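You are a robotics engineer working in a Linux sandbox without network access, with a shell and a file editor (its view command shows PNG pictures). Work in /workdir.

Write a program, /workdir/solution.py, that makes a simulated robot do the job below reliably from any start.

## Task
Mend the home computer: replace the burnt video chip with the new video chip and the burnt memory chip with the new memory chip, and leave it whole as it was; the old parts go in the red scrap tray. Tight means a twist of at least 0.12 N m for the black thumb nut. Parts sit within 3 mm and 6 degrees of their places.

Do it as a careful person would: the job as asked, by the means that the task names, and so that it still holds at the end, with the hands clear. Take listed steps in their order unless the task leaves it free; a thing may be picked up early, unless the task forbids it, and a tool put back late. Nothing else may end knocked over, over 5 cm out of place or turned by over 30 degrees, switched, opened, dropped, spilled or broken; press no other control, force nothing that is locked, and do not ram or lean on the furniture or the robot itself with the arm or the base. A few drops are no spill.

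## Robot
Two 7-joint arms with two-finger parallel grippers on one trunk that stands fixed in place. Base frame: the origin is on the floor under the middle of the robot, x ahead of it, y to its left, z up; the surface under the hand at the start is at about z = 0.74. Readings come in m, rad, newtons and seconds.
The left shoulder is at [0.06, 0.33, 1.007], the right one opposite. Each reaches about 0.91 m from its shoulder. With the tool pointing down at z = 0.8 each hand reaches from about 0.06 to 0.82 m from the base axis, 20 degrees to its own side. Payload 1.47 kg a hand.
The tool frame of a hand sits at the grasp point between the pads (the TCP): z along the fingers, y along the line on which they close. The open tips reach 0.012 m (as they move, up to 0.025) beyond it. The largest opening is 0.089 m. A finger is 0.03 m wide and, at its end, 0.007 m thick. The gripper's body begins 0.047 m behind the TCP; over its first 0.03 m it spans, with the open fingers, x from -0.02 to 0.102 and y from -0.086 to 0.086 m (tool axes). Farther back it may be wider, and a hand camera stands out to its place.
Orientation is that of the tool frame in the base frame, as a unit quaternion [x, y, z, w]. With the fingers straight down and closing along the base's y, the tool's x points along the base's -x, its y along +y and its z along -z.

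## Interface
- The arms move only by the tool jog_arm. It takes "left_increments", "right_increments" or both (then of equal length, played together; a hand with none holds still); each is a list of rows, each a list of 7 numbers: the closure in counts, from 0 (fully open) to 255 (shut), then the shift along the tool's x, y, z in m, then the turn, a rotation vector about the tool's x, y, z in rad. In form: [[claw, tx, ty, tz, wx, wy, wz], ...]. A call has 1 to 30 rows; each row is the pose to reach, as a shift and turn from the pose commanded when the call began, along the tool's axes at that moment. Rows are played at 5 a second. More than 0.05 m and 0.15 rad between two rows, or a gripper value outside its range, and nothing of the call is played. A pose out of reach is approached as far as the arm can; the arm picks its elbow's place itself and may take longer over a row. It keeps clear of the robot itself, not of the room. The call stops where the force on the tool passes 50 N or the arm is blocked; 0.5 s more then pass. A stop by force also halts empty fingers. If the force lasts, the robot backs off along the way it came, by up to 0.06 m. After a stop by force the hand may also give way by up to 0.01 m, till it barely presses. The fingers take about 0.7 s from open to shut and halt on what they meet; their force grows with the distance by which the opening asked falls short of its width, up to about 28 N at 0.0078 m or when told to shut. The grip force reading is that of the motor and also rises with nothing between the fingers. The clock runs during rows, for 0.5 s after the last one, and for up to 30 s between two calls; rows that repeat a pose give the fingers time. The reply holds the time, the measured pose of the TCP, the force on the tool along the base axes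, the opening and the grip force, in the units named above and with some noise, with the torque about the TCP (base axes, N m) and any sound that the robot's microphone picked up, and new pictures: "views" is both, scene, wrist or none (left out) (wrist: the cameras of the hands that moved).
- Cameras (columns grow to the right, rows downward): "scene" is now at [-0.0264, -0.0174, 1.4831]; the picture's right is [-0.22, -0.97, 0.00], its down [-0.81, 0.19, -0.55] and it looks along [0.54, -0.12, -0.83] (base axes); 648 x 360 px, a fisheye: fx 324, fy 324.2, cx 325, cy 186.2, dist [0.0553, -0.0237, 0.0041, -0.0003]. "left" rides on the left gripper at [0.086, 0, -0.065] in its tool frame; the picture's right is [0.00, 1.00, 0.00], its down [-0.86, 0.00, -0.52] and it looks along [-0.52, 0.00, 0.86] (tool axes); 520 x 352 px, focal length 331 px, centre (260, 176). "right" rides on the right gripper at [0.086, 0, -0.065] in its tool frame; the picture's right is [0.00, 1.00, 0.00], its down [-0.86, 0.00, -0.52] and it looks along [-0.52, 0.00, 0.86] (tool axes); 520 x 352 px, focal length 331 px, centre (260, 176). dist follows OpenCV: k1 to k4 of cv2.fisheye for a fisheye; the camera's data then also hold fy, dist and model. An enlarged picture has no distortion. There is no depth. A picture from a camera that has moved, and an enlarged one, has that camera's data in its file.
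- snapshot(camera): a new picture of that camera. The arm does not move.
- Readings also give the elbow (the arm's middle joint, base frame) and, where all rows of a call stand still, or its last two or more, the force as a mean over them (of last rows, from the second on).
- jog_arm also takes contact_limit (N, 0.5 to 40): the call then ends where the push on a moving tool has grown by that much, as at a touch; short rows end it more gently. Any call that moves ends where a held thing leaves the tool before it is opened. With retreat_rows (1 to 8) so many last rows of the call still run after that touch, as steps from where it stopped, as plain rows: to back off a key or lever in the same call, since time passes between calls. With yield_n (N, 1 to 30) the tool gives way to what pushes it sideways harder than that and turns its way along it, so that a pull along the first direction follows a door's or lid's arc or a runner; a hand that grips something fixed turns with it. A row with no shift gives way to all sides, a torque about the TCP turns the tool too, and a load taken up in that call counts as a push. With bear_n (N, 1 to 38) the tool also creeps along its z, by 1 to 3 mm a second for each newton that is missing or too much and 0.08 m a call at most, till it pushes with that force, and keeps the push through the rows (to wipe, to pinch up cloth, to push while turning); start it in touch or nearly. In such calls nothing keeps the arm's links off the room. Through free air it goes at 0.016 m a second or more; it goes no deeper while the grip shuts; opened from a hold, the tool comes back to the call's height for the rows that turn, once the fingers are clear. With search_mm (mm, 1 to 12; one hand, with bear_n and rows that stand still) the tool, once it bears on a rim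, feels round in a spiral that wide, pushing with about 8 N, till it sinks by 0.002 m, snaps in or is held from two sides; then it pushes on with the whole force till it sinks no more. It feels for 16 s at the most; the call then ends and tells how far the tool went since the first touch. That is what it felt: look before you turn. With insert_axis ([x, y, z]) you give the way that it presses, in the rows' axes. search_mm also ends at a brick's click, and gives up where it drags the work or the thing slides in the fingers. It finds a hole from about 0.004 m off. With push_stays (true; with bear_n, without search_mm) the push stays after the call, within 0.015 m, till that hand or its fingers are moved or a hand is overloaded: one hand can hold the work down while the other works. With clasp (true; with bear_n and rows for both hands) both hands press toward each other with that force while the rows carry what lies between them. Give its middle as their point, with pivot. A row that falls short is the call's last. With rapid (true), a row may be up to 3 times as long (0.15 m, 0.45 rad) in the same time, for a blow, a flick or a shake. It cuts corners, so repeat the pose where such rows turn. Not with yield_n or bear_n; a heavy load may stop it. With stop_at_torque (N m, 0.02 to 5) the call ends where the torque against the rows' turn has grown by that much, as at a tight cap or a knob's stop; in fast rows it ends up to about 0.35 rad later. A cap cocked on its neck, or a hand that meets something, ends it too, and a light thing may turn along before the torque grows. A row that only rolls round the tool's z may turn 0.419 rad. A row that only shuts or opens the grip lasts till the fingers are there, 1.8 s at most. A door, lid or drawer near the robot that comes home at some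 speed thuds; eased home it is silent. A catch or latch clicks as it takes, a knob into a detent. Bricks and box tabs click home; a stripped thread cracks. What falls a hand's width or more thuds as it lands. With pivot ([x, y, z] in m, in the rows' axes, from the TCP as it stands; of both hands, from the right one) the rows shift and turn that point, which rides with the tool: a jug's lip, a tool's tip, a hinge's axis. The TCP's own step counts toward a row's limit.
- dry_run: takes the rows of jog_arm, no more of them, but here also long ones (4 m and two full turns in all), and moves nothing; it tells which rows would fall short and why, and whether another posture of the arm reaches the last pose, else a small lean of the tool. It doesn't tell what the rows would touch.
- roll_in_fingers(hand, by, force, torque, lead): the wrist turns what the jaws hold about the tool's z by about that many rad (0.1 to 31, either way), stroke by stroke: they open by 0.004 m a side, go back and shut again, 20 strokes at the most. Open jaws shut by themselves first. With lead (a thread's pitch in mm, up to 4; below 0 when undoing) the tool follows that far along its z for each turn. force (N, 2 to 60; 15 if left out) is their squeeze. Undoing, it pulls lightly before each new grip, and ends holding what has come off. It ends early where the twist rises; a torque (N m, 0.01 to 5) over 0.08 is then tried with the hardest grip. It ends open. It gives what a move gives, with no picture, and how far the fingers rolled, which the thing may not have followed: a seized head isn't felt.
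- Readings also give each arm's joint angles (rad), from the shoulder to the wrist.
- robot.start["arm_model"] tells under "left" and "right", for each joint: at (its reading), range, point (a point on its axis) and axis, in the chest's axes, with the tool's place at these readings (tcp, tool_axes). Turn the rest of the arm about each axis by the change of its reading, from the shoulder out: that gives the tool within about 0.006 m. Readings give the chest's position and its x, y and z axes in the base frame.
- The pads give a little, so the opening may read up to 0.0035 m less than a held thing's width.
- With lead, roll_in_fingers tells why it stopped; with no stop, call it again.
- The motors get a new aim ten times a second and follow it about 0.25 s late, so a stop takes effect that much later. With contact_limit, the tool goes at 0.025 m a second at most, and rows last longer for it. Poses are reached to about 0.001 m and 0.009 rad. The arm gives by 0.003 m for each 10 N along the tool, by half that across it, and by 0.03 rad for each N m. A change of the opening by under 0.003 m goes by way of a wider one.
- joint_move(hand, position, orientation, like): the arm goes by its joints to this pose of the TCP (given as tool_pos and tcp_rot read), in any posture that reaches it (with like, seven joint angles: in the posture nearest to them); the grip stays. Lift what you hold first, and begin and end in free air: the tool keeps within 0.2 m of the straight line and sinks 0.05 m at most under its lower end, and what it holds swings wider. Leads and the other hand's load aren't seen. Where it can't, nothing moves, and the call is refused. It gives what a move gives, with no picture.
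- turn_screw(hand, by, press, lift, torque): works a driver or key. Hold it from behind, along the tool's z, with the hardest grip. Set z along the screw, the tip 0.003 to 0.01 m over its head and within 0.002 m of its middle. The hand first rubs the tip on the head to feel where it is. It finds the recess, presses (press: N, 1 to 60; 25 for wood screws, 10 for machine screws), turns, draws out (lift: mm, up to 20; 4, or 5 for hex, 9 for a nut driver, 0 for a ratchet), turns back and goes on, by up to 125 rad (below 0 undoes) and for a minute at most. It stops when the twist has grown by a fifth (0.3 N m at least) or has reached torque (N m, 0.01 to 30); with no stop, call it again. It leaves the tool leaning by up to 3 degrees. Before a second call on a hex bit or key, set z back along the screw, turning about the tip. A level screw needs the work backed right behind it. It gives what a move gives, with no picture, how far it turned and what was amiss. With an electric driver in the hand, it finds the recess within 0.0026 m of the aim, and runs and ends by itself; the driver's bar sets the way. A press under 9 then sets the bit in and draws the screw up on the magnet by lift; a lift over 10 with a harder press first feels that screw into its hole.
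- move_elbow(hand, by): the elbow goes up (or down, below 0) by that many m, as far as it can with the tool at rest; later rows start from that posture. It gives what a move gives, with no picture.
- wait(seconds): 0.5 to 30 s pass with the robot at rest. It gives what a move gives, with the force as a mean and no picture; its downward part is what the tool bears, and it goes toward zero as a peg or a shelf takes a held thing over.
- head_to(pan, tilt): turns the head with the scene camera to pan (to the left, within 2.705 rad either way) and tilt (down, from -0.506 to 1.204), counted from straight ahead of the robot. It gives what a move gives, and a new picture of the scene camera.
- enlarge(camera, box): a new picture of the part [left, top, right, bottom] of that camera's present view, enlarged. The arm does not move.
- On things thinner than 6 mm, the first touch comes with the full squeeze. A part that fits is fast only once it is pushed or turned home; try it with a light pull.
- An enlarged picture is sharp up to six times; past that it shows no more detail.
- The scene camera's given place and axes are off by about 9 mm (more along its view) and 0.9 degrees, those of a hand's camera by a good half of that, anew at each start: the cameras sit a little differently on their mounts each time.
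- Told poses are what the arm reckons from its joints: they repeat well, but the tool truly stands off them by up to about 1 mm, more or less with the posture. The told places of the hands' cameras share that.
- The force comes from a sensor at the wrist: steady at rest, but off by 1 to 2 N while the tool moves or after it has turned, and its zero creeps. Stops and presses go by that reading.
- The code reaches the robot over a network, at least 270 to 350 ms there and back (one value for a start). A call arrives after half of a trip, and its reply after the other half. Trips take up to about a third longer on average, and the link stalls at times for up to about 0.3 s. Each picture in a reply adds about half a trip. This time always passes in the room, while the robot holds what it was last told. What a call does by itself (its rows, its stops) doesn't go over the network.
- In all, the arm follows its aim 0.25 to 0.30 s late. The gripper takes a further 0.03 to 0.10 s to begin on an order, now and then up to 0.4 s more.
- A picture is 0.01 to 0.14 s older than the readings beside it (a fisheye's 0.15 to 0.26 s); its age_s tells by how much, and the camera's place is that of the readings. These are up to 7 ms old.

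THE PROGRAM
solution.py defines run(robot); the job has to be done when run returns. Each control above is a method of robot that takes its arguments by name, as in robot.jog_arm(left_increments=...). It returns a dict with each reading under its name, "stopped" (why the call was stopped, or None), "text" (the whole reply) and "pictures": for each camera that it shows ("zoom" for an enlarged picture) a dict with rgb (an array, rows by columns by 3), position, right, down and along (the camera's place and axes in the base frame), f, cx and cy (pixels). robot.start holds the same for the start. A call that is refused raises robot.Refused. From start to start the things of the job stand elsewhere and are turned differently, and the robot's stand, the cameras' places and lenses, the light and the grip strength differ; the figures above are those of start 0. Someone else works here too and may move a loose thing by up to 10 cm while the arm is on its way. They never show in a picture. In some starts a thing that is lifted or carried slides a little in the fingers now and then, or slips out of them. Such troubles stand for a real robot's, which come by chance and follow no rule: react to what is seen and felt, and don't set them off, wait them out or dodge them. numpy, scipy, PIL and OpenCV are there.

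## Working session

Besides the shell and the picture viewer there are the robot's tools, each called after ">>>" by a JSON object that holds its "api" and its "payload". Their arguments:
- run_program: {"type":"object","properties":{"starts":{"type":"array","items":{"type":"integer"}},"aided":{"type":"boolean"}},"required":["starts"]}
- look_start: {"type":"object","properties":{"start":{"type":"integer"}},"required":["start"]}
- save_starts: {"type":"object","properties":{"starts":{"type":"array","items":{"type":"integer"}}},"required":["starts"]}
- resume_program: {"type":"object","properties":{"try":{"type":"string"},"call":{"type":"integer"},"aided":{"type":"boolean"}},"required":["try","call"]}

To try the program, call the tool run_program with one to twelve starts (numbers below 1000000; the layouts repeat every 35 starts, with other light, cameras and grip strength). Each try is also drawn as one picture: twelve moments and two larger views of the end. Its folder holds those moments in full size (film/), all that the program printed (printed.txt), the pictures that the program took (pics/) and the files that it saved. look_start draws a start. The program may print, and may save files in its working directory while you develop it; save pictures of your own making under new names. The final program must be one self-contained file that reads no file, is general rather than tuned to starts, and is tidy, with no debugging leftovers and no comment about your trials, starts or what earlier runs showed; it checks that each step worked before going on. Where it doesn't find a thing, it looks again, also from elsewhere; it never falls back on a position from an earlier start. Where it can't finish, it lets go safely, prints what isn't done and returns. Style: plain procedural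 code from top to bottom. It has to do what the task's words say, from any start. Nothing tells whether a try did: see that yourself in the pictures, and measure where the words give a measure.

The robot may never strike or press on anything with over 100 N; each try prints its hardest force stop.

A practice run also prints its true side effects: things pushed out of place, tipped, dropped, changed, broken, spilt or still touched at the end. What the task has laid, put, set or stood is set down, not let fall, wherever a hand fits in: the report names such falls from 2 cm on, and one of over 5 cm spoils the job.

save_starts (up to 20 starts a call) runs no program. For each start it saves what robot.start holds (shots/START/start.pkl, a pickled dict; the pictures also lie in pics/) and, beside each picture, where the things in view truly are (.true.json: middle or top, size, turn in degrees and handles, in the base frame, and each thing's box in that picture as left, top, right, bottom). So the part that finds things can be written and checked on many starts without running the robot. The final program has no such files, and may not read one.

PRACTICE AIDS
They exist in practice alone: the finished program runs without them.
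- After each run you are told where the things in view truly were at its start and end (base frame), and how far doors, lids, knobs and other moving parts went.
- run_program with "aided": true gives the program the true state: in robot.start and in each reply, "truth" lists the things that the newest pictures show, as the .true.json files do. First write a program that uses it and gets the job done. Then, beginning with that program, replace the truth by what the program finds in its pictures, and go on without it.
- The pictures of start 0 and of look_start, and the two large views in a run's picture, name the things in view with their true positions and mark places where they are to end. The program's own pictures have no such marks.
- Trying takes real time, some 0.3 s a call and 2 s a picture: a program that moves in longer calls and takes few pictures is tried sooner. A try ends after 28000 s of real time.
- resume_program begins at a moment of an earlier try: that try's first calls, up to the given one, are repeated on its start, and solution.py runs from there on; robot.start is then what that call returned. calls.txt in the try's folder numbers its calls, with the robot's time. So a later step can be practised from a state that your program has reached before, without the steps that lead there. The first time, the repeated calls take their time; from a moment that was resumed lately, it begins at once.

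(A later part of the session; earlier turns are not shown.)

View /workdir/tmp/a.png

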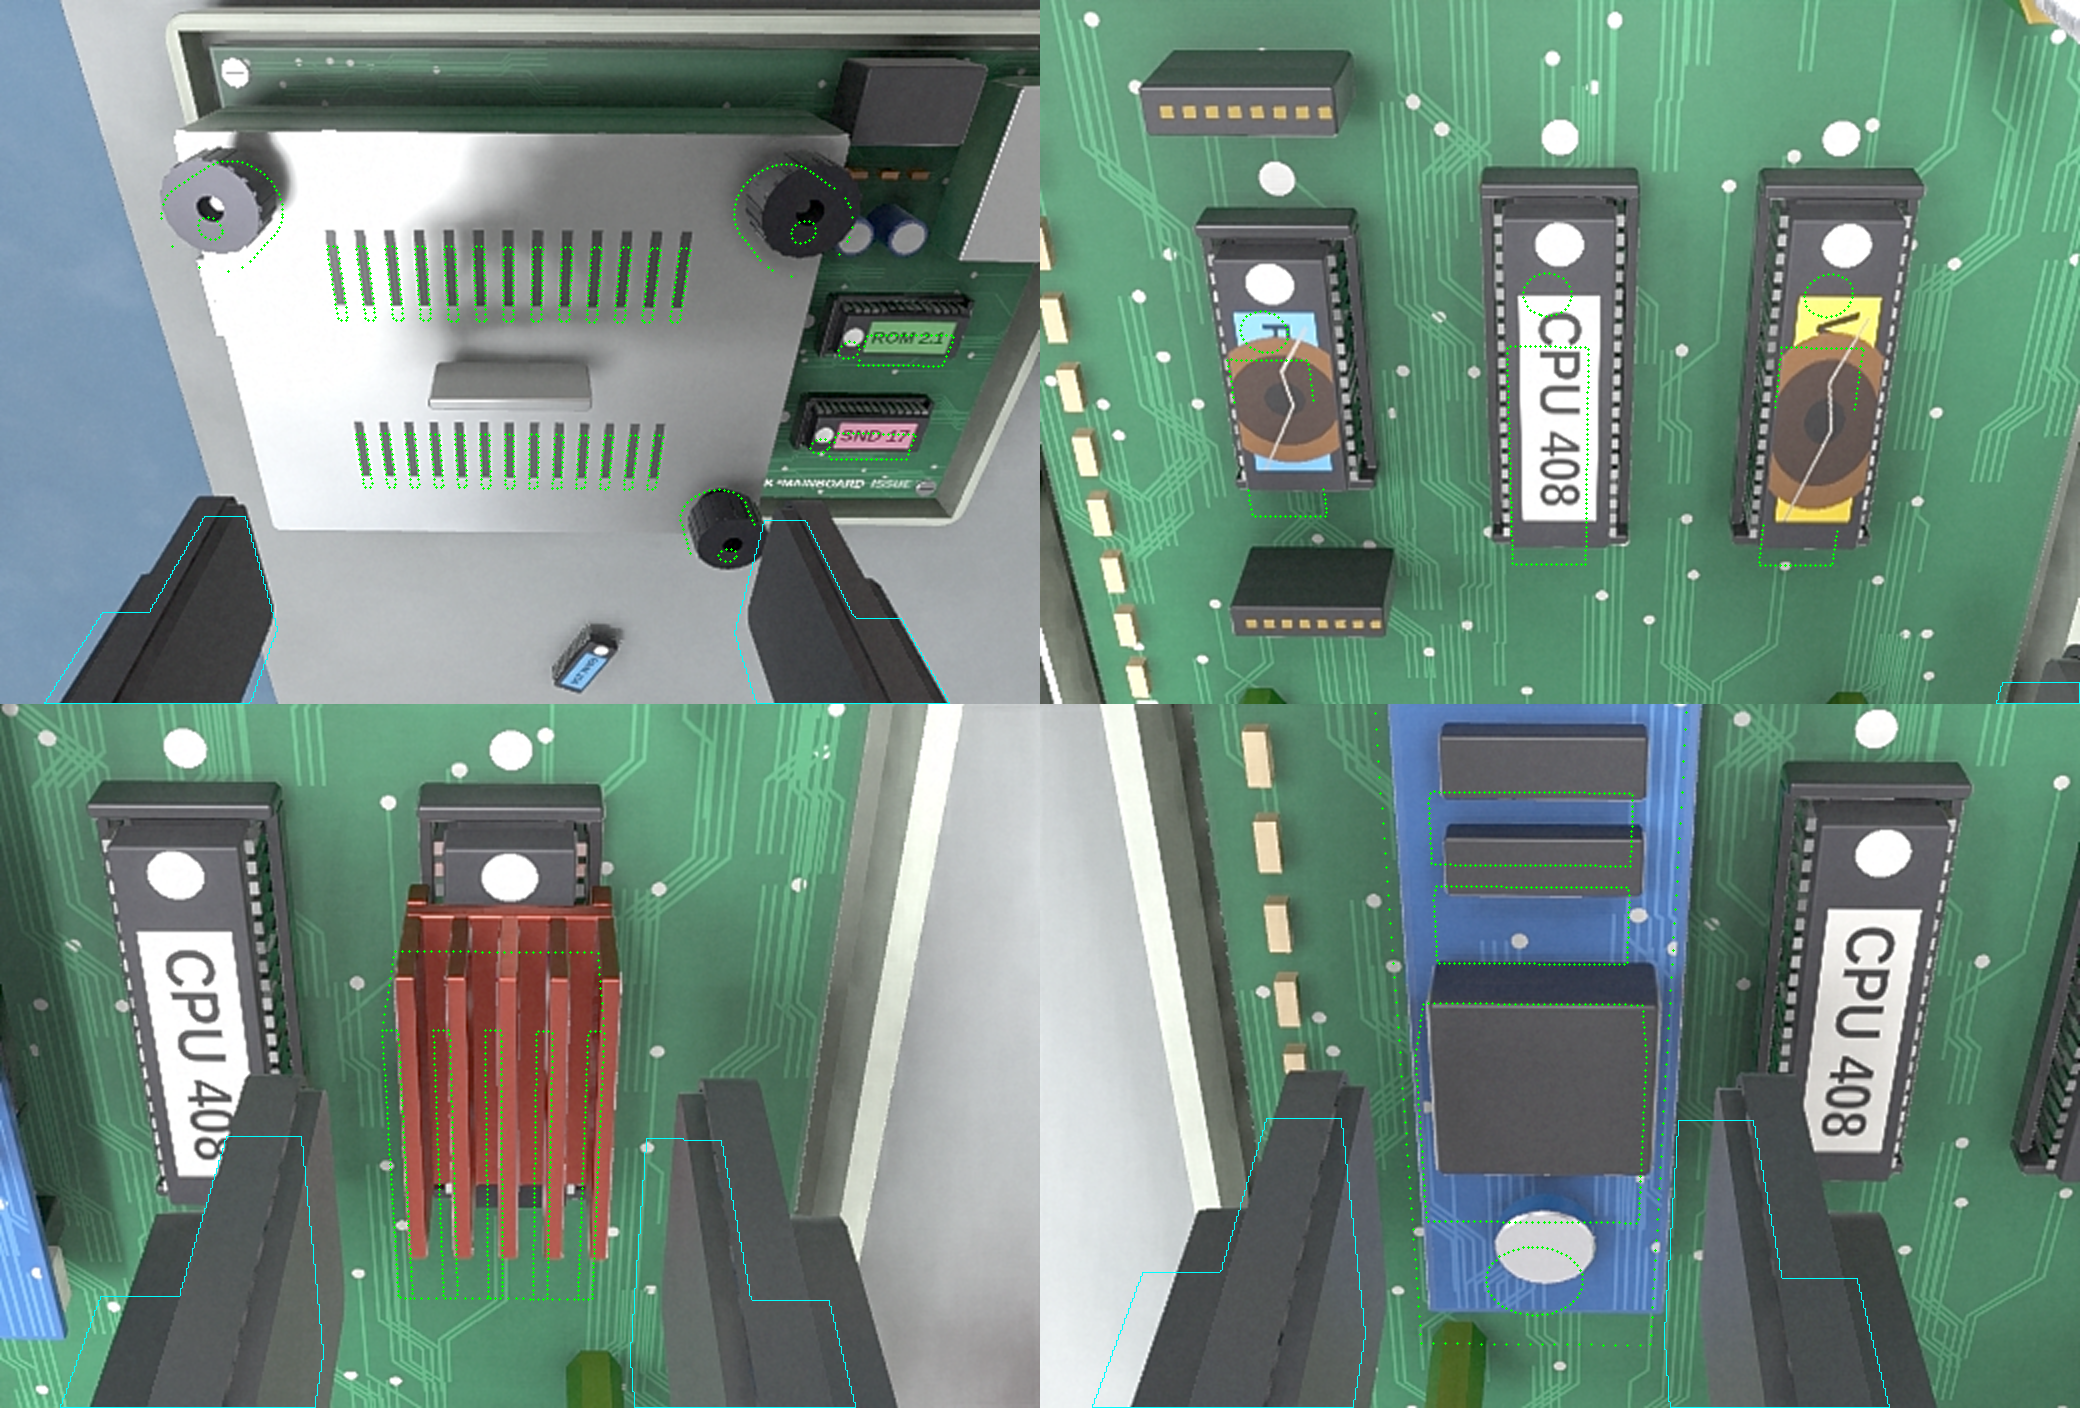

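```bash
cd /workdir && ls && cat lib0.py
```

```text
alltruth.py
dv.py
lib0.py
mont.py
pics
rect.py
runs
shots
solution.py
src
start0
t1.py
tab.py
tmp
import numpy as np, cv2, pickle, time, builtins
from scipy.spatial.transform import Rotation as Rot
def print(*a):
    with open('log.txt','a') as f: builtins.print(*a,file=f)
S={'claw':{'left':0,'right':0},'n':0,'aim':{}}
SH={'left':np.array([0.06,0.33,1.007]),'right':np.array([0.06,-0.33,1.007])}
SG={'left':1,'right':-1}
D=np.diag([-1.,1,-1])
def note(r):
    if 'left_tool_pos' in r: S['last']=r
    if not S['aim'] and 'last' in S:
        for h in SH: S['aim'][h]=pose(h); S['claw'][h]=255 if r[h+'_gripper_force']>5 else cl(r[h+'_opening'])
    return r
def pose(h):
    r=S['last']
    return np.array(r[h+'_tool_pos']),Rot.from_quat(r[h+'_tcp_rot']).as_matrix()
def aim(h): return S['aim'][h]
def rv(v): return Rot.from_rotvec(v).as_matrix()
def down(yaw=0.0,lean=(0,0,0)):
    return rv(lean)@rv([0,0,yaw])@D
def split(R):
    z=-R[:,2]; ax=np.cross([0,0,1.],z); s=np.linalg.norm(ax)
    lean=ax/max(s,1e-9)*np.arctan2(s,z[2]); Y=rv(-lean)@R@D
    return np.arctan2(Y[1,0],Y[0,0]),lean
def wrap(a): return (a+np.pi)%(2*np.pi)-np.pi
def az(h,p): return np.arctan2(p[1]-SH[h][1],p[0]-SH[h][0])
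def j7(h): return S['last'][h+'_joint angles'][6]
def cl(w): return int(np.clip(round(255*(1-w/0.0889)),0,255))
def jog(robot,h,rows,**kw):
    S['claw'][h]=rows[-1][0]
    r=note(robot.jog_arm(**{h+'_increments':[[float(x) for x in r] for r in rows]},**kw))
    p,R=aim(h); d=R@np.array(rows[-1][1:4])
    if r['stopped'] and "row's line" in r['text'] and np.linalg.norm(d)>0 and np.linalg.norm(rows[-1][4:])<0.02:
        d/=np.linalg.norm(d); S['aim'][h]=(p+d*(d@(pose(h)[0]-p)),R)
    elif r['stopped'] or 'out of reach' in r['text'] or 'bear_n' in kw or 'yield_n' in kw: S['aim'][h]=pose(h)
    else: S['aim'][h]=(p+d,Rot.from_matrix(R@rv(rows[-1][4:])).as_matrix())
    return r
def goto(robot,h,p,R=None,claw=None,step=0.045,say=True,**kw):
    p=np.array(p,float)
    if R is None: R=aim(h)[1]
    if claw is None: claw=S['claw'][h]
    while True:
        p0,R0=aim(h); y0,l0=split(R0); y1,l1=split(R)
        dy=wrap(y1-y0); j=j7(h)+SG[h]*(dy-(az(h,p)-az(h,p0)))
        if abs(j)>np.pi: dy-=SG[h]*np.sign(j)*2*np.pi
        n=int(max(1,np.ceil(np.linalg.norm(p-p0)/step),np.ceil(np.linalg.norm(l1-l0)/0.1)))
        spare=np.sqrt(0.145**2-(np.linalg.norm(l1-l0)/n)**2)*n
        if abs(dy)>spare:
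            roll=dy-np.sign(dy)*spare*0.8
            m=int(np.ceil(abs(roll)/0.41))
            jog(robot,h,[[claw,0,0,0,0,0,-roll*(i+1)/m] for i in range(m)])
            p0,R0=aim(h); ya,l0=split(R0); dy=dy-roll-wrap(ya-y0-roll); y0=ya
            n=max(n,int(np.ceil(np.hypot(dy,np.linalg.norm(l1-l0))/0.14)))
        rows=[]
        for i in range(1,n+1):
            s=i/n
            rows.append([claw,*(R0.T@(p-p0)*s),*Rot.from_matrix(R0.T@down(y0+dy*s,l0+(l1-l0)*s)).as_rotvec()])
        r=jog(robot,h,rows[:20],**kw)
        if n<=20 or r['stopped']: break
    p1,R1=pose(h)
    if say: print(r['t'],h[0],'goto',np.round(p,4),'err',np.round((p1-p)*1000,1),round(np.degrees(Rot.from_matrix(R1.T@R).magnitude()),2),'F',r[h+'_force'],'op',r[h+'_opening'],r[h+'_gripper_force'],'j7',j7(h),extra(r)[:90])
    return r
def truth(r,name):
    return [t for t in r['truth'] if t['name']==name]
def extra(r):
    skip=('left_','right_','chest','head','t:','left joints','right joints')
    return ' | '.join(l for l in r['text'].split('\n') if not l.startswith(skip)).replace('the force on the tool changed by as much as was asked','TOUCH').replace("; the commanded pose now lies on the row's line, as far along as the tool got",'')
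def st(r,h):
    print(r['t'],'  at',r[h+'_tool_pos'],'F',r[h+'_force'],'Mz',r[h+'_moment'][2],'op',r[h+'_opening'],r[h+'_gripper_force'],'j7',r[h+'_joint angles'][6],extra(r)[:350])
    return r
def grip(robot,h,c,**kw):
    return st(jog(robot,h,[[c,0,0,0,0,0,0]],**kw),h)
def shot(robot,h,name,box=None):
    r=robot.snapshot(camera=h) if box is None else robot.enlarge(camera=h,box=box)
    pic=r['pictures'][h if box is None else 'zoom']
    pickle.dump(dict(pic=pic,pose=pose(h) if h!='scene' else None,truth=r.get('truth'),hand=h,opening=S['last'].get(h+'_opening'),q=S['last'].get(h+'_joint angles')),open(f"d{S['n']:03}_{name}.pkl",'wb')); S['n']+=1
    return r
def proj(pic,p):
    d=np.array(p)-pic['position']; z=d@pic['along']
    return np.array([pic['cx']+pic['f']*(d@pic['right'])/z,pic['cy']+pic['f']*(d@pic['down'])/z])
def zoom_at(robot,h,name,p,k=2.5):
    q,R=pose(h)
    pic=dict(position=q+R@[0.086,0,-0.065],right=R@[0,1,0],down=R@[-0.855,0,-0.519],along=R@[-0.519,0,0.855],f=331,cx=260,cy=176)
    u,v=proj(pic,p); w,hh=260/k,176/k
    u=np.clip(u,w,520-w); v=np.clip(v,hh,352-hh)
    return shot(robot,h,name,[int(u-w),int(v-hh),int(u+w),int(v+hh)])
def tr(r,*names):
    for t in r['truth']:
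        if any(n in t['name'] for n in names): print('     ',t['name'],t.get('centre'),t['yaw'],t.get('tilt'),t.get('foot_top_z'))
```

```bash
cd /workdir && cat src/a_models.py && cat src/c_vision.py && cat tmp/stub.py && cat dv.py && cat t1.py
```

```text
"""Mend the home computer: swap its burnt video and memory chips and close it again.

Poses are 4 x 4 matrices. A part's frame lies in the middle of its foot, with x along
its long side and z up. The computer's frame lies on the bench, under the middle of
its shield. Shapes are written in mm; everything else is in m, rad and N.
"""
import itertools

import cv2
import numpy as np
from scipy.spatial.transform import Rotation

MM = 0.001
DEG = np.pi / 180
UP = np.array([0.0, 0.0, 1.0])


# ---------------------------------------------------------------- geometry

def frame(place=(0, 0, 0), turn=(0, 0, 0)):
    """A pose from a position and a rotation vector."""
    pose = np.eye(4)
    pose[:3, :3] = cv2.Rodrigues(np.array(turn, float))[0]
    pose[:3, 3] = place
    return pose


def turn_of(pose):
    return Rotation.from_matrix(pose[:3, :3]).as_rotvec()


def between(first, second):
    """The second pose, seen from the first."""
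    return np.linalg.inv(first) @ second


def placed(pose, points):
    return np.asarray(points) @ pose[:3, :3].T + pose[:3, 3]


def moved(pose, shift=(0, 0, 0), turn=(0, 0, 0)):
    """The pose shifted along, and turned in place about, the base axes."""
    result = frame(turn=turn) @ pose
    result[:3, 3] = pose[:3, 3] + shift
    return result


def at_height(pose, z):
    return moved(pose, UP * (z - pose[2, 3]))


def yaw_of(pose):
    return np.arctan2(pose[1, 0], pose[0, 0])


def tilt_of(pose):
    return np.arccos(np.clip(pose[2, 2], -1, 1))


def apart(first, second):
    """The level distance between two poses."""
    return np.linalg.norm(first[:2, 3] - second[:2, 3])


def wrapped(angle):
    return (angle + np.pi) % (2 * np.pi) - np.pi


def box(x0, x1, y0, y1, z0, z1):
    return np.array(list(itertools.product((x0, x1), (y0, y1), {z0, z1}))) * MM


def disc(x, y, radius, z0, z1):
    angles = np.arange(24) * np.pi / 12
    return np.array([(x + radius * np.cos(a), y + radius * np.sin(a), z)
                     for a in angles for z in {z0, z1}]) * MM


# ---------------------------------------------------------------- what the things look like
# A shape is (corners of a convex solid, colour, tint). The tint is the mix of red, green
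# and blue in which its outline stands out; without one the outline is not measured.
# Shapes are listed from the bottom up.

BENCH, BLACK, WHITE, TIN = (135, 140, 140), (38, 38, 42), (215, 215, 215), (160, 160, 160)
YELLOW, SKY, LIME, PINK = (185, 150, 45), (75, 145, 200), (95, 170, 100), (200, 125, 160)
GREEN, BLUE, RED, BROWN = (30, 85, 50), (45, 75, 150), (150, 38, 36), (115, 72, 45)
LIGHT, DARK = (0.3, 0.5, 0.2), (-0.3, -0.5, -0.2)
REDDER, BLUER = (1.0, -1.0, 0.0), (0.0, -1.0, 1.0)
STUDS = ((-62, 48), (62, 48), (62, -48))
CHIP_TOP = 9.2


def shifted(shapes, x, y, z):
    return [(points + np.array([x, y, z]) * MM, colour, tint) for points, colour, tint in shapes]


def chip_shapes(length, colour, burnt=False):
    half, top = length / 2, CHIP_TOP
    start, end = -0.275 * length, 0.425 * length
    shapes = [(box(0.5 - half, half - 0.5, -8, 8, 0, 6), (70, 72, 74), None),
              (box(-half, half, -7, 7, 4, top), BLACK, None),
              (box(start, end, -5.2, 5.2, top, top), colour, LIGHT),
              (disc(4 - half, 0, 3, top, top), WHITE, LIGHT)]
    if burnt:
        for size, shade in ((7, BROWN), (5, (60, 48, 45))):
            blotch = disc(0, 0, size, top, top) * [length / 28, 1, 1]
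            shapes.append((blotch + [0.1 * length * MM, 0, 0], shade, None))
    return shapes


def shield_shapes():
    shapes = [(box(-74, 74, -60, 60, 0, 31), TIN, None)]
    for x, y in itertools.product(range(-42, 43, 7), (-28, 28)):
        shapes.append((box(x - 1.25, x + 1.25, y - 10, y + 10, 31, 31), (60, 60, 60), DARK))
    shapes += [(disc(x, y, 3, 31, 31), (60, 60, 60), None) for x, y in STUDS]
    return shapes + [(box(-20, 20, -2, 2, 31, 49), TIN, None)]


def nut_shapes():
    return [(disc(0, 0, 10, 0, 16), (26, 26, 29), DARK), (disc(0, 0, 9, 16, 16), BLACK, None),
            (disc(0, 0, 2.5, 16, 16), (12, 12, 12), DARK)]


def sink_shapes():
    shapes = [(box(-19, 19, -11, 11, 4, 18), (75, 22, 18), REDDER)]
    for y in (-10.2, -5.1, 0, 5.1, 10.2):
        shapes.append((box(-19, 19, y - 0.8, y + 0.8, 18, 18), (140, 50, 42), (1.0, -0.5, 0.0)))
    return shapes


def clock_shapes():
    return [(box(-45, 45, -15, 15, 4.6, 6.2), BLUE, BLUER),
            (box(-36, -29, -10, 10, 6.2, 8.6), BLACK, (0.0, 0.0, -1.0)),
            (box(-25, -17, -10, 10, 6.2, 8.6), BLACK, (0.0, 0.0, -1.0)),
            (disc(30, 0, 6, 9.2, 9.2), (170, 170, 175), (1.0, 0.0, 0.0)),
            (box(-10, 14, -12, 12, 6.2, 15), BLACK, (0.0, 0.0, -1.0))]


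def tray_shapes():
    rim = np.vstack([disc(x, y, 8, 22, 22) for x in (-54.5, 54.5) for y in (-37, 37)])
    return [(np.vstack([rim, rim * [1, 1, 0]]), RED, REDDER)]


def case_shapes():
    return ([(box(-82, 152, -76, 76, 0, 18), (160, 170, 155), None),
             (box(-78, 148, -72, 72, 12, 12), GREEN, None),
             (box(112, 144, 26, 68, 12, 30), TIN, None)]
            + shifted(chip_shapes(36, PINK), 114, -38, 13)
            + shifted(chip_shapes(36, LIME), 114, -2, 13))


OPEN_COMPUTER = case_shapes() + shifted(chip_shapes(51, (190, 190, 190)), -4, 1, 13)
SHUT_COMPUTER = (case_shapes() + shifted(shield_shapes(), 0, 0, 12)
                 + [shape for x, y in STUDS for shape in shifted(nut_shapes(), x, y, 43)])


# ---------------------------------------------------------------- seeing

def view_from(picture, camera, tool=None, opening=0.0):
    """A picture made ready for measuring; a hand's picture knows where its fingers are."""
    told = np.eye(4)
    told[:3] = np.column_stack([picture[key] for key in ("right", "down", "along", "position")])
    view = {"camera": camera, "told": told, "f": picture["f"],
            "centre": np.array([picture["cx"], picture["cy"]]) - 0.5,
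            "rgb": cv2.GaussianBlur(picture["rgb"].astype(np.float32), (0, 0), 0.7),
            "clear": np.ones(picture["rgb"].shape[:2], np.uint8)}
    if tool is not None:
        for block in finger_blocks(opening):
            hull = cv2.convexHull(project(view, placed(tool, block)).astype(np.int32))
            cv2.fillConvexPoly(view["clear"], hull, 0)
    return view


def eye_of(view, lens=None):
    """The camera's pose, corrected by lens: its shift, its turn and its focal error."""
    lens = LENS[view["camera"]] if lens is None else lens
    return view["told"] @ frame(lens[:3], lens[3:6])


def project(view, points, lens=None):
    lens = LENS[view["camera"]] if lens is None else lens
    eye = eye_of(view, lens)
    local = (points - eye[:3, 3]) @ eye[:3, :3]
    depth = np.maximum(local[..., 2:], 0.005)
    return view["centre"] + view["f"] * (1 + lens[6]) * local[..., :2] / depth


def sample(image, pixels, smooth=True):
    """The image's values at an array (rows by columns by 2) of pixels; 0 outside it."""
    return cv2.remap(image, pixels.astype(np.float32), None,
                     cv2.INTER_LINEAR if smooth else cv2.INTER_NEAREST)


def pixels_per_metre(view, pose):
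    return view["f"] / np.linalg.norm(pose[:3, 3] - view["told"][:3, 3])


def far_to_near(view, shapes, pose):
    """The shapes in the order in which they cover one another."""
    above = between(pose, eye_of(view))[2, 3] > shapes[-1][0][:, 2].max()
    return shapes if above else shapes[::-1]


def paint(outlines, size):
    """An image holding, per pixel, the number (from 1) of the topmost outline."""
    image = np.zeros(size, np.uint8)
    for number, corners in enumerate(outlines, 1):
        hull = cv2.convexHull(np.round(np.clip(corners, -9000, 9000) * 16).astype(np.int32))
        cv2.fillConvexPoly(image, hull, number, shift=4)
    return image


def tones(rgb):
    """Brightness and two colour differences, in which pictures are compared."""
    mix = np.array([[0.33, 0.34, 0.33], [0.9, -0.9, 0.0], [0.35, 0.35, -0.7]], np.float32)
    return np.asarray(rgb, np.float32) @ mix.T


def from_above(view, middle, reach, cell):
    """The picture redrawn as a map of the level plane through middle, and where it is valid."""
    steps = np.arange(-round(reach / cell), round(reach / cell) + 1) * cell
    x, y = np.meshgrid(steps, steps)
    pixels = project(view, np.dstack([x, y, 0 * x]) + middle)
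    blur = max(0.4 * cell * pixels_per_metre(view, frame(middle)), 0.3)
    ground = sample(cv2.GaussianBlur(view["rgb"], (0, 0), blur), pixels)
    inner = cv2.erode(view["clear"], np.ones((3, 3)), borderValue=0)
    valid = sample(inner, pixels, smooth=False) > 0
    ground[~valid] = np.median(ground[valid], axis=0) if valid.any() else BENCH
    return tones(ground), valid


def template(view, shapes, pose, middle, cell):
    """How the thing would look on the map round middle, and the mask that it fills."""
    shapes = far_to_near(view, shapes, pose)
    eye = eye_of(view)[:3, 3]
    outlines = []
    for points, _, _ in shapes:
        rays = placed(pose, points) - eye
        ground = eye[:2] + rays[:, :2] * (middle[2] - eye[2]) / rays[:, 2:]
        outlines.append((ground - middle[:2]) / cell)
    half = np.minimum(np.abs(np.vstack(outlines)).max(axis=0).astype(int) + 3, 150)
    size = 2 * half + 1
    numbers = paint([3 * (corners + half) + 1 for corners in outlines], 3 * size[::-1])
    colours = tones([BENCH] + [colour for _, colour, _ in shapes])
    image = cv2.resize(colours[numbers], tuple(size), interpolation=cv2.INTER_AREA)
    mask = cv2.dilate((numbers[1::3, 1::3] > 0).astype(np.float32), np.ones((5, 5)))
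    return cv2.GaussianBlur(image, (0, 0), 0.6), mask


def correlation(ground, image, mask):
    """The normalised correlation of a masked template with every place of a map."""
    area = mask.sum()
    pattern = (image - np.tensordot(mask, image) / area) * mask[..., None]
    fit = sum(cv2.filter2D(ground[..., c], -1, pattern[..., c]) for c in range(3))
    energy = (cv2.filter2D((ground ** 2).sum(axis=2), -1, mask)
              - (cv2.filter2D(ground, -1, mask) ** 2).sum(axis=2) / area)
    own = (pattern ** 2).sum()
    return fit / np.sqrt((np.maximum(energy, 0) + 0.05 * own) * own)


def match(view, shapes, pose, reach, turns, detail, count=1):
    """The best level shifts (within reach) and turns of pose, as (score, pose), best first."""
    corners = np.vstack([points for points, _, _ in shapes])
    span = np.linalg.norm(np.ptp(corners, axis=0))
    middle = placed(pose, (corners.min(axis=0) + corners.max(axis=0)) / 2)
    cell = span / detail
    ground, _ = from_above(view, middle, reach + 0.7 * span, cell)
    poses = [frame(middle, UP * turn) @ frame(-middle) @ pose for turn in turns]
    scores = np.array([correlation(ground, *template(view, shapes, p, middle, cell)) for p in poses])
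    steps = (np.arange(len(ground)) - len(ground) // 2) * cell
    x, y = np.meshgrid(steps, steps)
    best = np.where(np.maximum(abs(x), abs(y)) <= reach, scores.max(axis=0), -1)
    found = []
    for _ in range(count):
        row, column = np.unravel_index(best.argmax(), best.shape)
        shift = (x[row, column], y[row, column], 0)
        found.append((best[row, column], moved(poses[scores[:, row, column].argmax()], shift)))
        best[np.hypot(x - shift[0], y - shift[1]) < 0.4 * span] = -1
    return found


def trace(view, shapes, pose, reach):
    """Look for the thing's visible edges within reach of where pose puts them.

    Gives points of the thing, their outward directions in the picture, the pixels at
    which an edge was found and how strong it was.
    """
    shapes = far_to_near(view, shapes, pose)
    outlines = [project(view, placed(pose, points)) for points, _, _ in shapes]
    numbers = paint(outlines, view["clear"].shape)
    rows = [np.zeros((1, 9))]
    for number, ((points, _, tint), corners) in enumerate(zip(shapes, outlines), 1):
        ring = cv2.convexHull(corners.astype(np.float32), returnPoints=False)[:, 0]
        if tint is None or len(ring) < 3:
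            continue
        ring = np.append(ring, ring[0])
        sides = np.diff(corners[ring], axis=0)
        lengths = np.linalg.norm(sides, axis=1) + 1e-9
        ends = np.append(0, np.cumsum(lengths))
        along = np.arange(1.0, ends[-1], max(2.5, ends[-1] / 150))
        side = np.searchsorted(ends, along) - 1
        spots = np.column_stack([np.interp(along, ends, points[ring, c]) for c in range(3)])
        outward = sides[side, ::-1] * [1, -1] / lengths[side, None]
        rows.append(np.column_stack([spots, outward, np.tile([*tint, number], (len(along), 1))]))
    rows = np.vstack(rows)
    pixels = project(view, placed(pose, rows[:, :3]))
    around = pixels[:, None] + rows[:, None, 3:5] * np.array([-2, 0, 2])[:, None]
    seen = ((sample(numbers, around, smooth=False).max(axis=1) <= rows[:, 8]) & (rows[:, 8] > 0)
            & sample(cv2.erode(view["clear"], np.ones((5, 5)), borderValue=0), around, False).all(axis=1))
    steps = np.arange(-1, 1.01, 0.05) * max(reach * pixels_per_metre(view, pose), 2.5)
    line = pixels[:, None] + rows[:, None, 3:5] * steps[:, None]
    line = np.clip(line, 1, np.array(numbers.shape[::-1]) - 2)
    nudge = 0.75 * rows[:, None, 3:5]
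    drop = sample(view["rgb"], line - nudge) - sample(view["rgb"], line + nudge)
    drop = np.maximum((drop * rows[:, None, 5:8]).sum(axis=2), 0)
    peak = (drop * (1 - 0.5 * (steps / steps[-1]) ** 2)).argmax(axis=1)
    strength = drop[np.arange(len(drop)), peak]
    near = np.maximum(drop - 0.5 * strength[:, None], 0) * (abs(steps - steps[peak, None]) < 2.5)
    offset = (near @ steps) / (near.sum(axis=1) + 1e-9)
    edges = pixels + rows[:, 3:5] * offset[:, None]
    return {"view": view, "points": rows[seen, :3], "outward": rows[seen, 3:5],
            "edges": edges[seen], "strength": strength[seen]}


def misfit(marks, pose, lens=None):
    """How many pixels each traced edge lies off the thing at pose."""
    pixels = project(marks["view"], placed(pose, marks["points"]), lens)
    return ((pixels - marks["edges"]) * marks["outward"]).sum(axis=1)


def solve(traces, pose, prior, doubt, camera=None, slack=1.0):
    """The pose that fits the traced edges, given how far it may be from the prior.

    doubt holds that for the shifts along and turns about the thing's own axes. With a
    camera, its lens correction is fitted as well. slack is the pixel scale of outliers.
    """
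    change = between(prior, pose)
    values, scale = np.append(change[:3, 3], turn_of(change)), np.array(doubt)
    if camera:
        values, scale = np.append(values, LENS[camera]), np.append(scale, LENS_DOUBT)

    def errors(v):
        trial = prior @ frame(v[:3], v[3:6])
        return np.concatenate([misfit(marks, trial, v[6:] if camera else None) for marks in traces])

    trust = np.concatenate([np.clip((marks["strength"] - 2) / 10, 0, 1)
                            * min(1, 100 / (len(marks["strength"]) + 1)) for marks in traces])
    for _ in range(4):
        now = errors(values)
        slope = np.column_stack([errors(values + 1e-4 * step) - now for step in np.diag(scale)]) * 1e4
        weighted = slope.T * trust / (1 + (now / slack) ** 2)
        step = np.linalg.solve(weighted @ slope + np.eye(len(scale)), weighted @ now + values / scale)
        values = values - step * scale
    if camera:
        LENS[camera] = values[6:]
    return prior @ frame(values[:3], values[3:6])


def refine(views, shapes, prior, doubt, camera=None, reaches=(3, 2, 1.5, 1, 0.7)):
    """Draw a nearly right pose onto the edges in the views."""
    pose = prior
    for reach in reaches:
        traces = [trace(view, shapes, pose, reach * MM) for view in views]
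        slack = max(0.6, 0.3 * reach * MM * pixels_per_metre(views[0], pose))
        pose = solve(traces, pose, prior, doubt, camera, slack)
    return pose


def support(view, shapes, pose):
    """The share of the thing's edges that the picture bears out."""
    marks = trace(view, shapes, pose, 1.2 * MM)
    close = abs(misfit(marks, pose)) < max(1.0, 0.4 * MM * pixels_per_metre(view, pose))
    return (close & (marks["strength"] > 5)).sum() / max(len(close), 15)


def likeness(view, shapes, pose):
    """How well the thing's colours at pose agree with the picture, from -1 to 1."""
    shapes = far_to_near(view, shapes, pose)
    numbers = paint([project(view, placed(pose, points)) for points, _, _ in shapes], view["clear"].shape)
    blur = max(0.8, 0.8 * MM * pixels_per_metre(view, pose))
    ring = np.ones((2 * int(1.5 * blur) + 1,) * 2)
    inside = (cv2.dilate(numbers, ring) > 0) & (view["clear"] > 0)
    if inside.sum() < 40:
        return 0.0
    drawn = tones([BENCH] + [colour for _, colour, _ in shapes])[numbers]
    pair = [cv2.GaussianBlur(image, (0, 0), blur)[inside] for image in (drawn, tones(view["rgb"]))]
    drawn, shown = [(values - [values[:, 0].mean(), 0, 0]).ravel() for values in pair]
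    return drawn @ shown / (np.linalg.norm(drawn) * np.linalg.norm(shown) + 1e-9)
LENS={c:np.zeros(7) for c in ('left','right','scene')}
LENS_DOUBT=[0.005]*3+[0.01]*3+[0.01]
def tip_reach(opening):
    return np.sqrt(0.055 ** 2 - (opening / 2 - 0.009) ** 2) - 0.030
def finger_blocks(opening):
    tip, half = tip_reach(opening) / MM, opening / 2 / MM
    return [box(-wide, wide, side * half, side * (half + thick), tip - 70, tip - back)
            for side in (-1, 1) for wide, thick, back in ((15, 7, 0), (16, 13, 20), (16, 26, 45))]
import pickle,glob,sys,os,time
for f in ['src/a_models.py','tmp/stub.py','src/c_vision.py']: exec(compile(open(f).read(),f,'exec'))
np.set_printoptions(precision=2,suppress=True,linewidth=170)
def load(f):
    d=pickle.load(open(sorted(glob.glob(f))[0],'rb')); T=None
    if d['pose'] is not None:
        T=np.eye(4); T[:3,3],T[:3,:3]=d['pose']
    v=view_from(d['pic'],d['hand'],T,d['opening']); v['d']=d; v['tool']=T; return v
def draw(v,items,k=2,crop=False):
    im=cv2.resize((255*(v['d']['pic']['rgb'][:,:,::-1]/255.)**0.7).astype('u1'),None,fx=k,fy=k,interpolation=cv2.INTER_CUBIC)
    cs,_=cv2.findContours(cv2.resize(1-v['clear'],None,fx=k,fy=k),0,1); cv2.drawContours(im,cs,-1,(255,255,0))
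    for shapes,pose in items:
        m=trace(v,shapes,pose,1e-3)
        for p in project(v,placed(pose,m['points'])): cv2.circle(im,tuple(int(x) for x in np.round((p+.5)*k-.5)),1,(0,255,0),-1)
    return im
def P(x,y,z,yaw=-90): return frame((x,y,z),(0,0,yaw*DEG))
def sh(T): return np.append(T[:3,3]*1000,[yaw_of(T)/DEG,tilt_of(T)/DEG])
FREE=[.01,.01,.01,.05,.05,.1]; FLAT=[.01,.01,1e-5,1e-5,1e-5,.2]
exec(open('dv.py').read())
for run,c in (('007_start8',(0.565,0.118)),('007_start3',(0.565,0.018))):
    LENS['left']=np.zeros(7)
    vs=[load(f) for f in sorted(glob.glob(f'runs/{run}/*closed*'))]
    T0=P(c[0]+0.012,c[1]-0.01,0.74,-88); trs=[]
    for v in vs:
        t=time.time()
        s,T=match(v,SHUT_COMPUTER,T0,0.04,np.arange(-4,5,2)*DEG,170)[0]
        T1=refine([v],SHUT_COMPUTER,T,FREE)
        print(round(s,2),sh(T),sh(T1),support(v,SHUT_COMPUTER,T1),likeness(v,SHUT_COMPUTER,T1),time.time()-t)
        trs.append(trace(v,SHUT_COMPUTER,T1,1e-3))
    T=solve(trs,T0,T0,[.03,.03,1e-5,1e-5,1e-5,.1],'left',20)
    T=refine(vs,SHUT_COMPUTER,T,FLAT,'left',(1,.7,.7))
    print(sh(T),LENS['left']*1000,[round(support(v,SHUT_COMPUTER,T),2) for v in vs])
    for v in vs: print('   ',sh(refine([v],SHUT_COMPUTER,T,FREE)),sh(refine([v],SHUT_COMPUTER,T,FLAT)))
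np.save('tmp/lens3.npy',LENS['left'])
vs=[load(f) for f in sorted(glob.glob(f'runs/{run}/*closed*'))]
ims=[draw(v,[(SHUT_COMPUTER,T)]) for v in vs[2:3]]
ims.append(draw(load('runs/009_start3/d011*'),[(OPEN_COMPUTER,T),(chip_shapes(51,YELLOW,1),T@frame((-.004,.036,.013))),(chip_shapes(36,SKY,1),T@frame((-.006,-.035,.013)))]))
ims.append(draw(load('runs/009_start3/d000*'),[(sink_shapes(),T@frame((-.004,.036,.018)))]))
ims.append(draw(load('runs/009_start3/d004*'),[(clock_shapes(),T@frame((-.006,-.035,.021)))]))
cv2.imwrite('tmp/a.png',np.vstack([np.hstack(ims[:2]),np.hstack(ims[2:])]))
```

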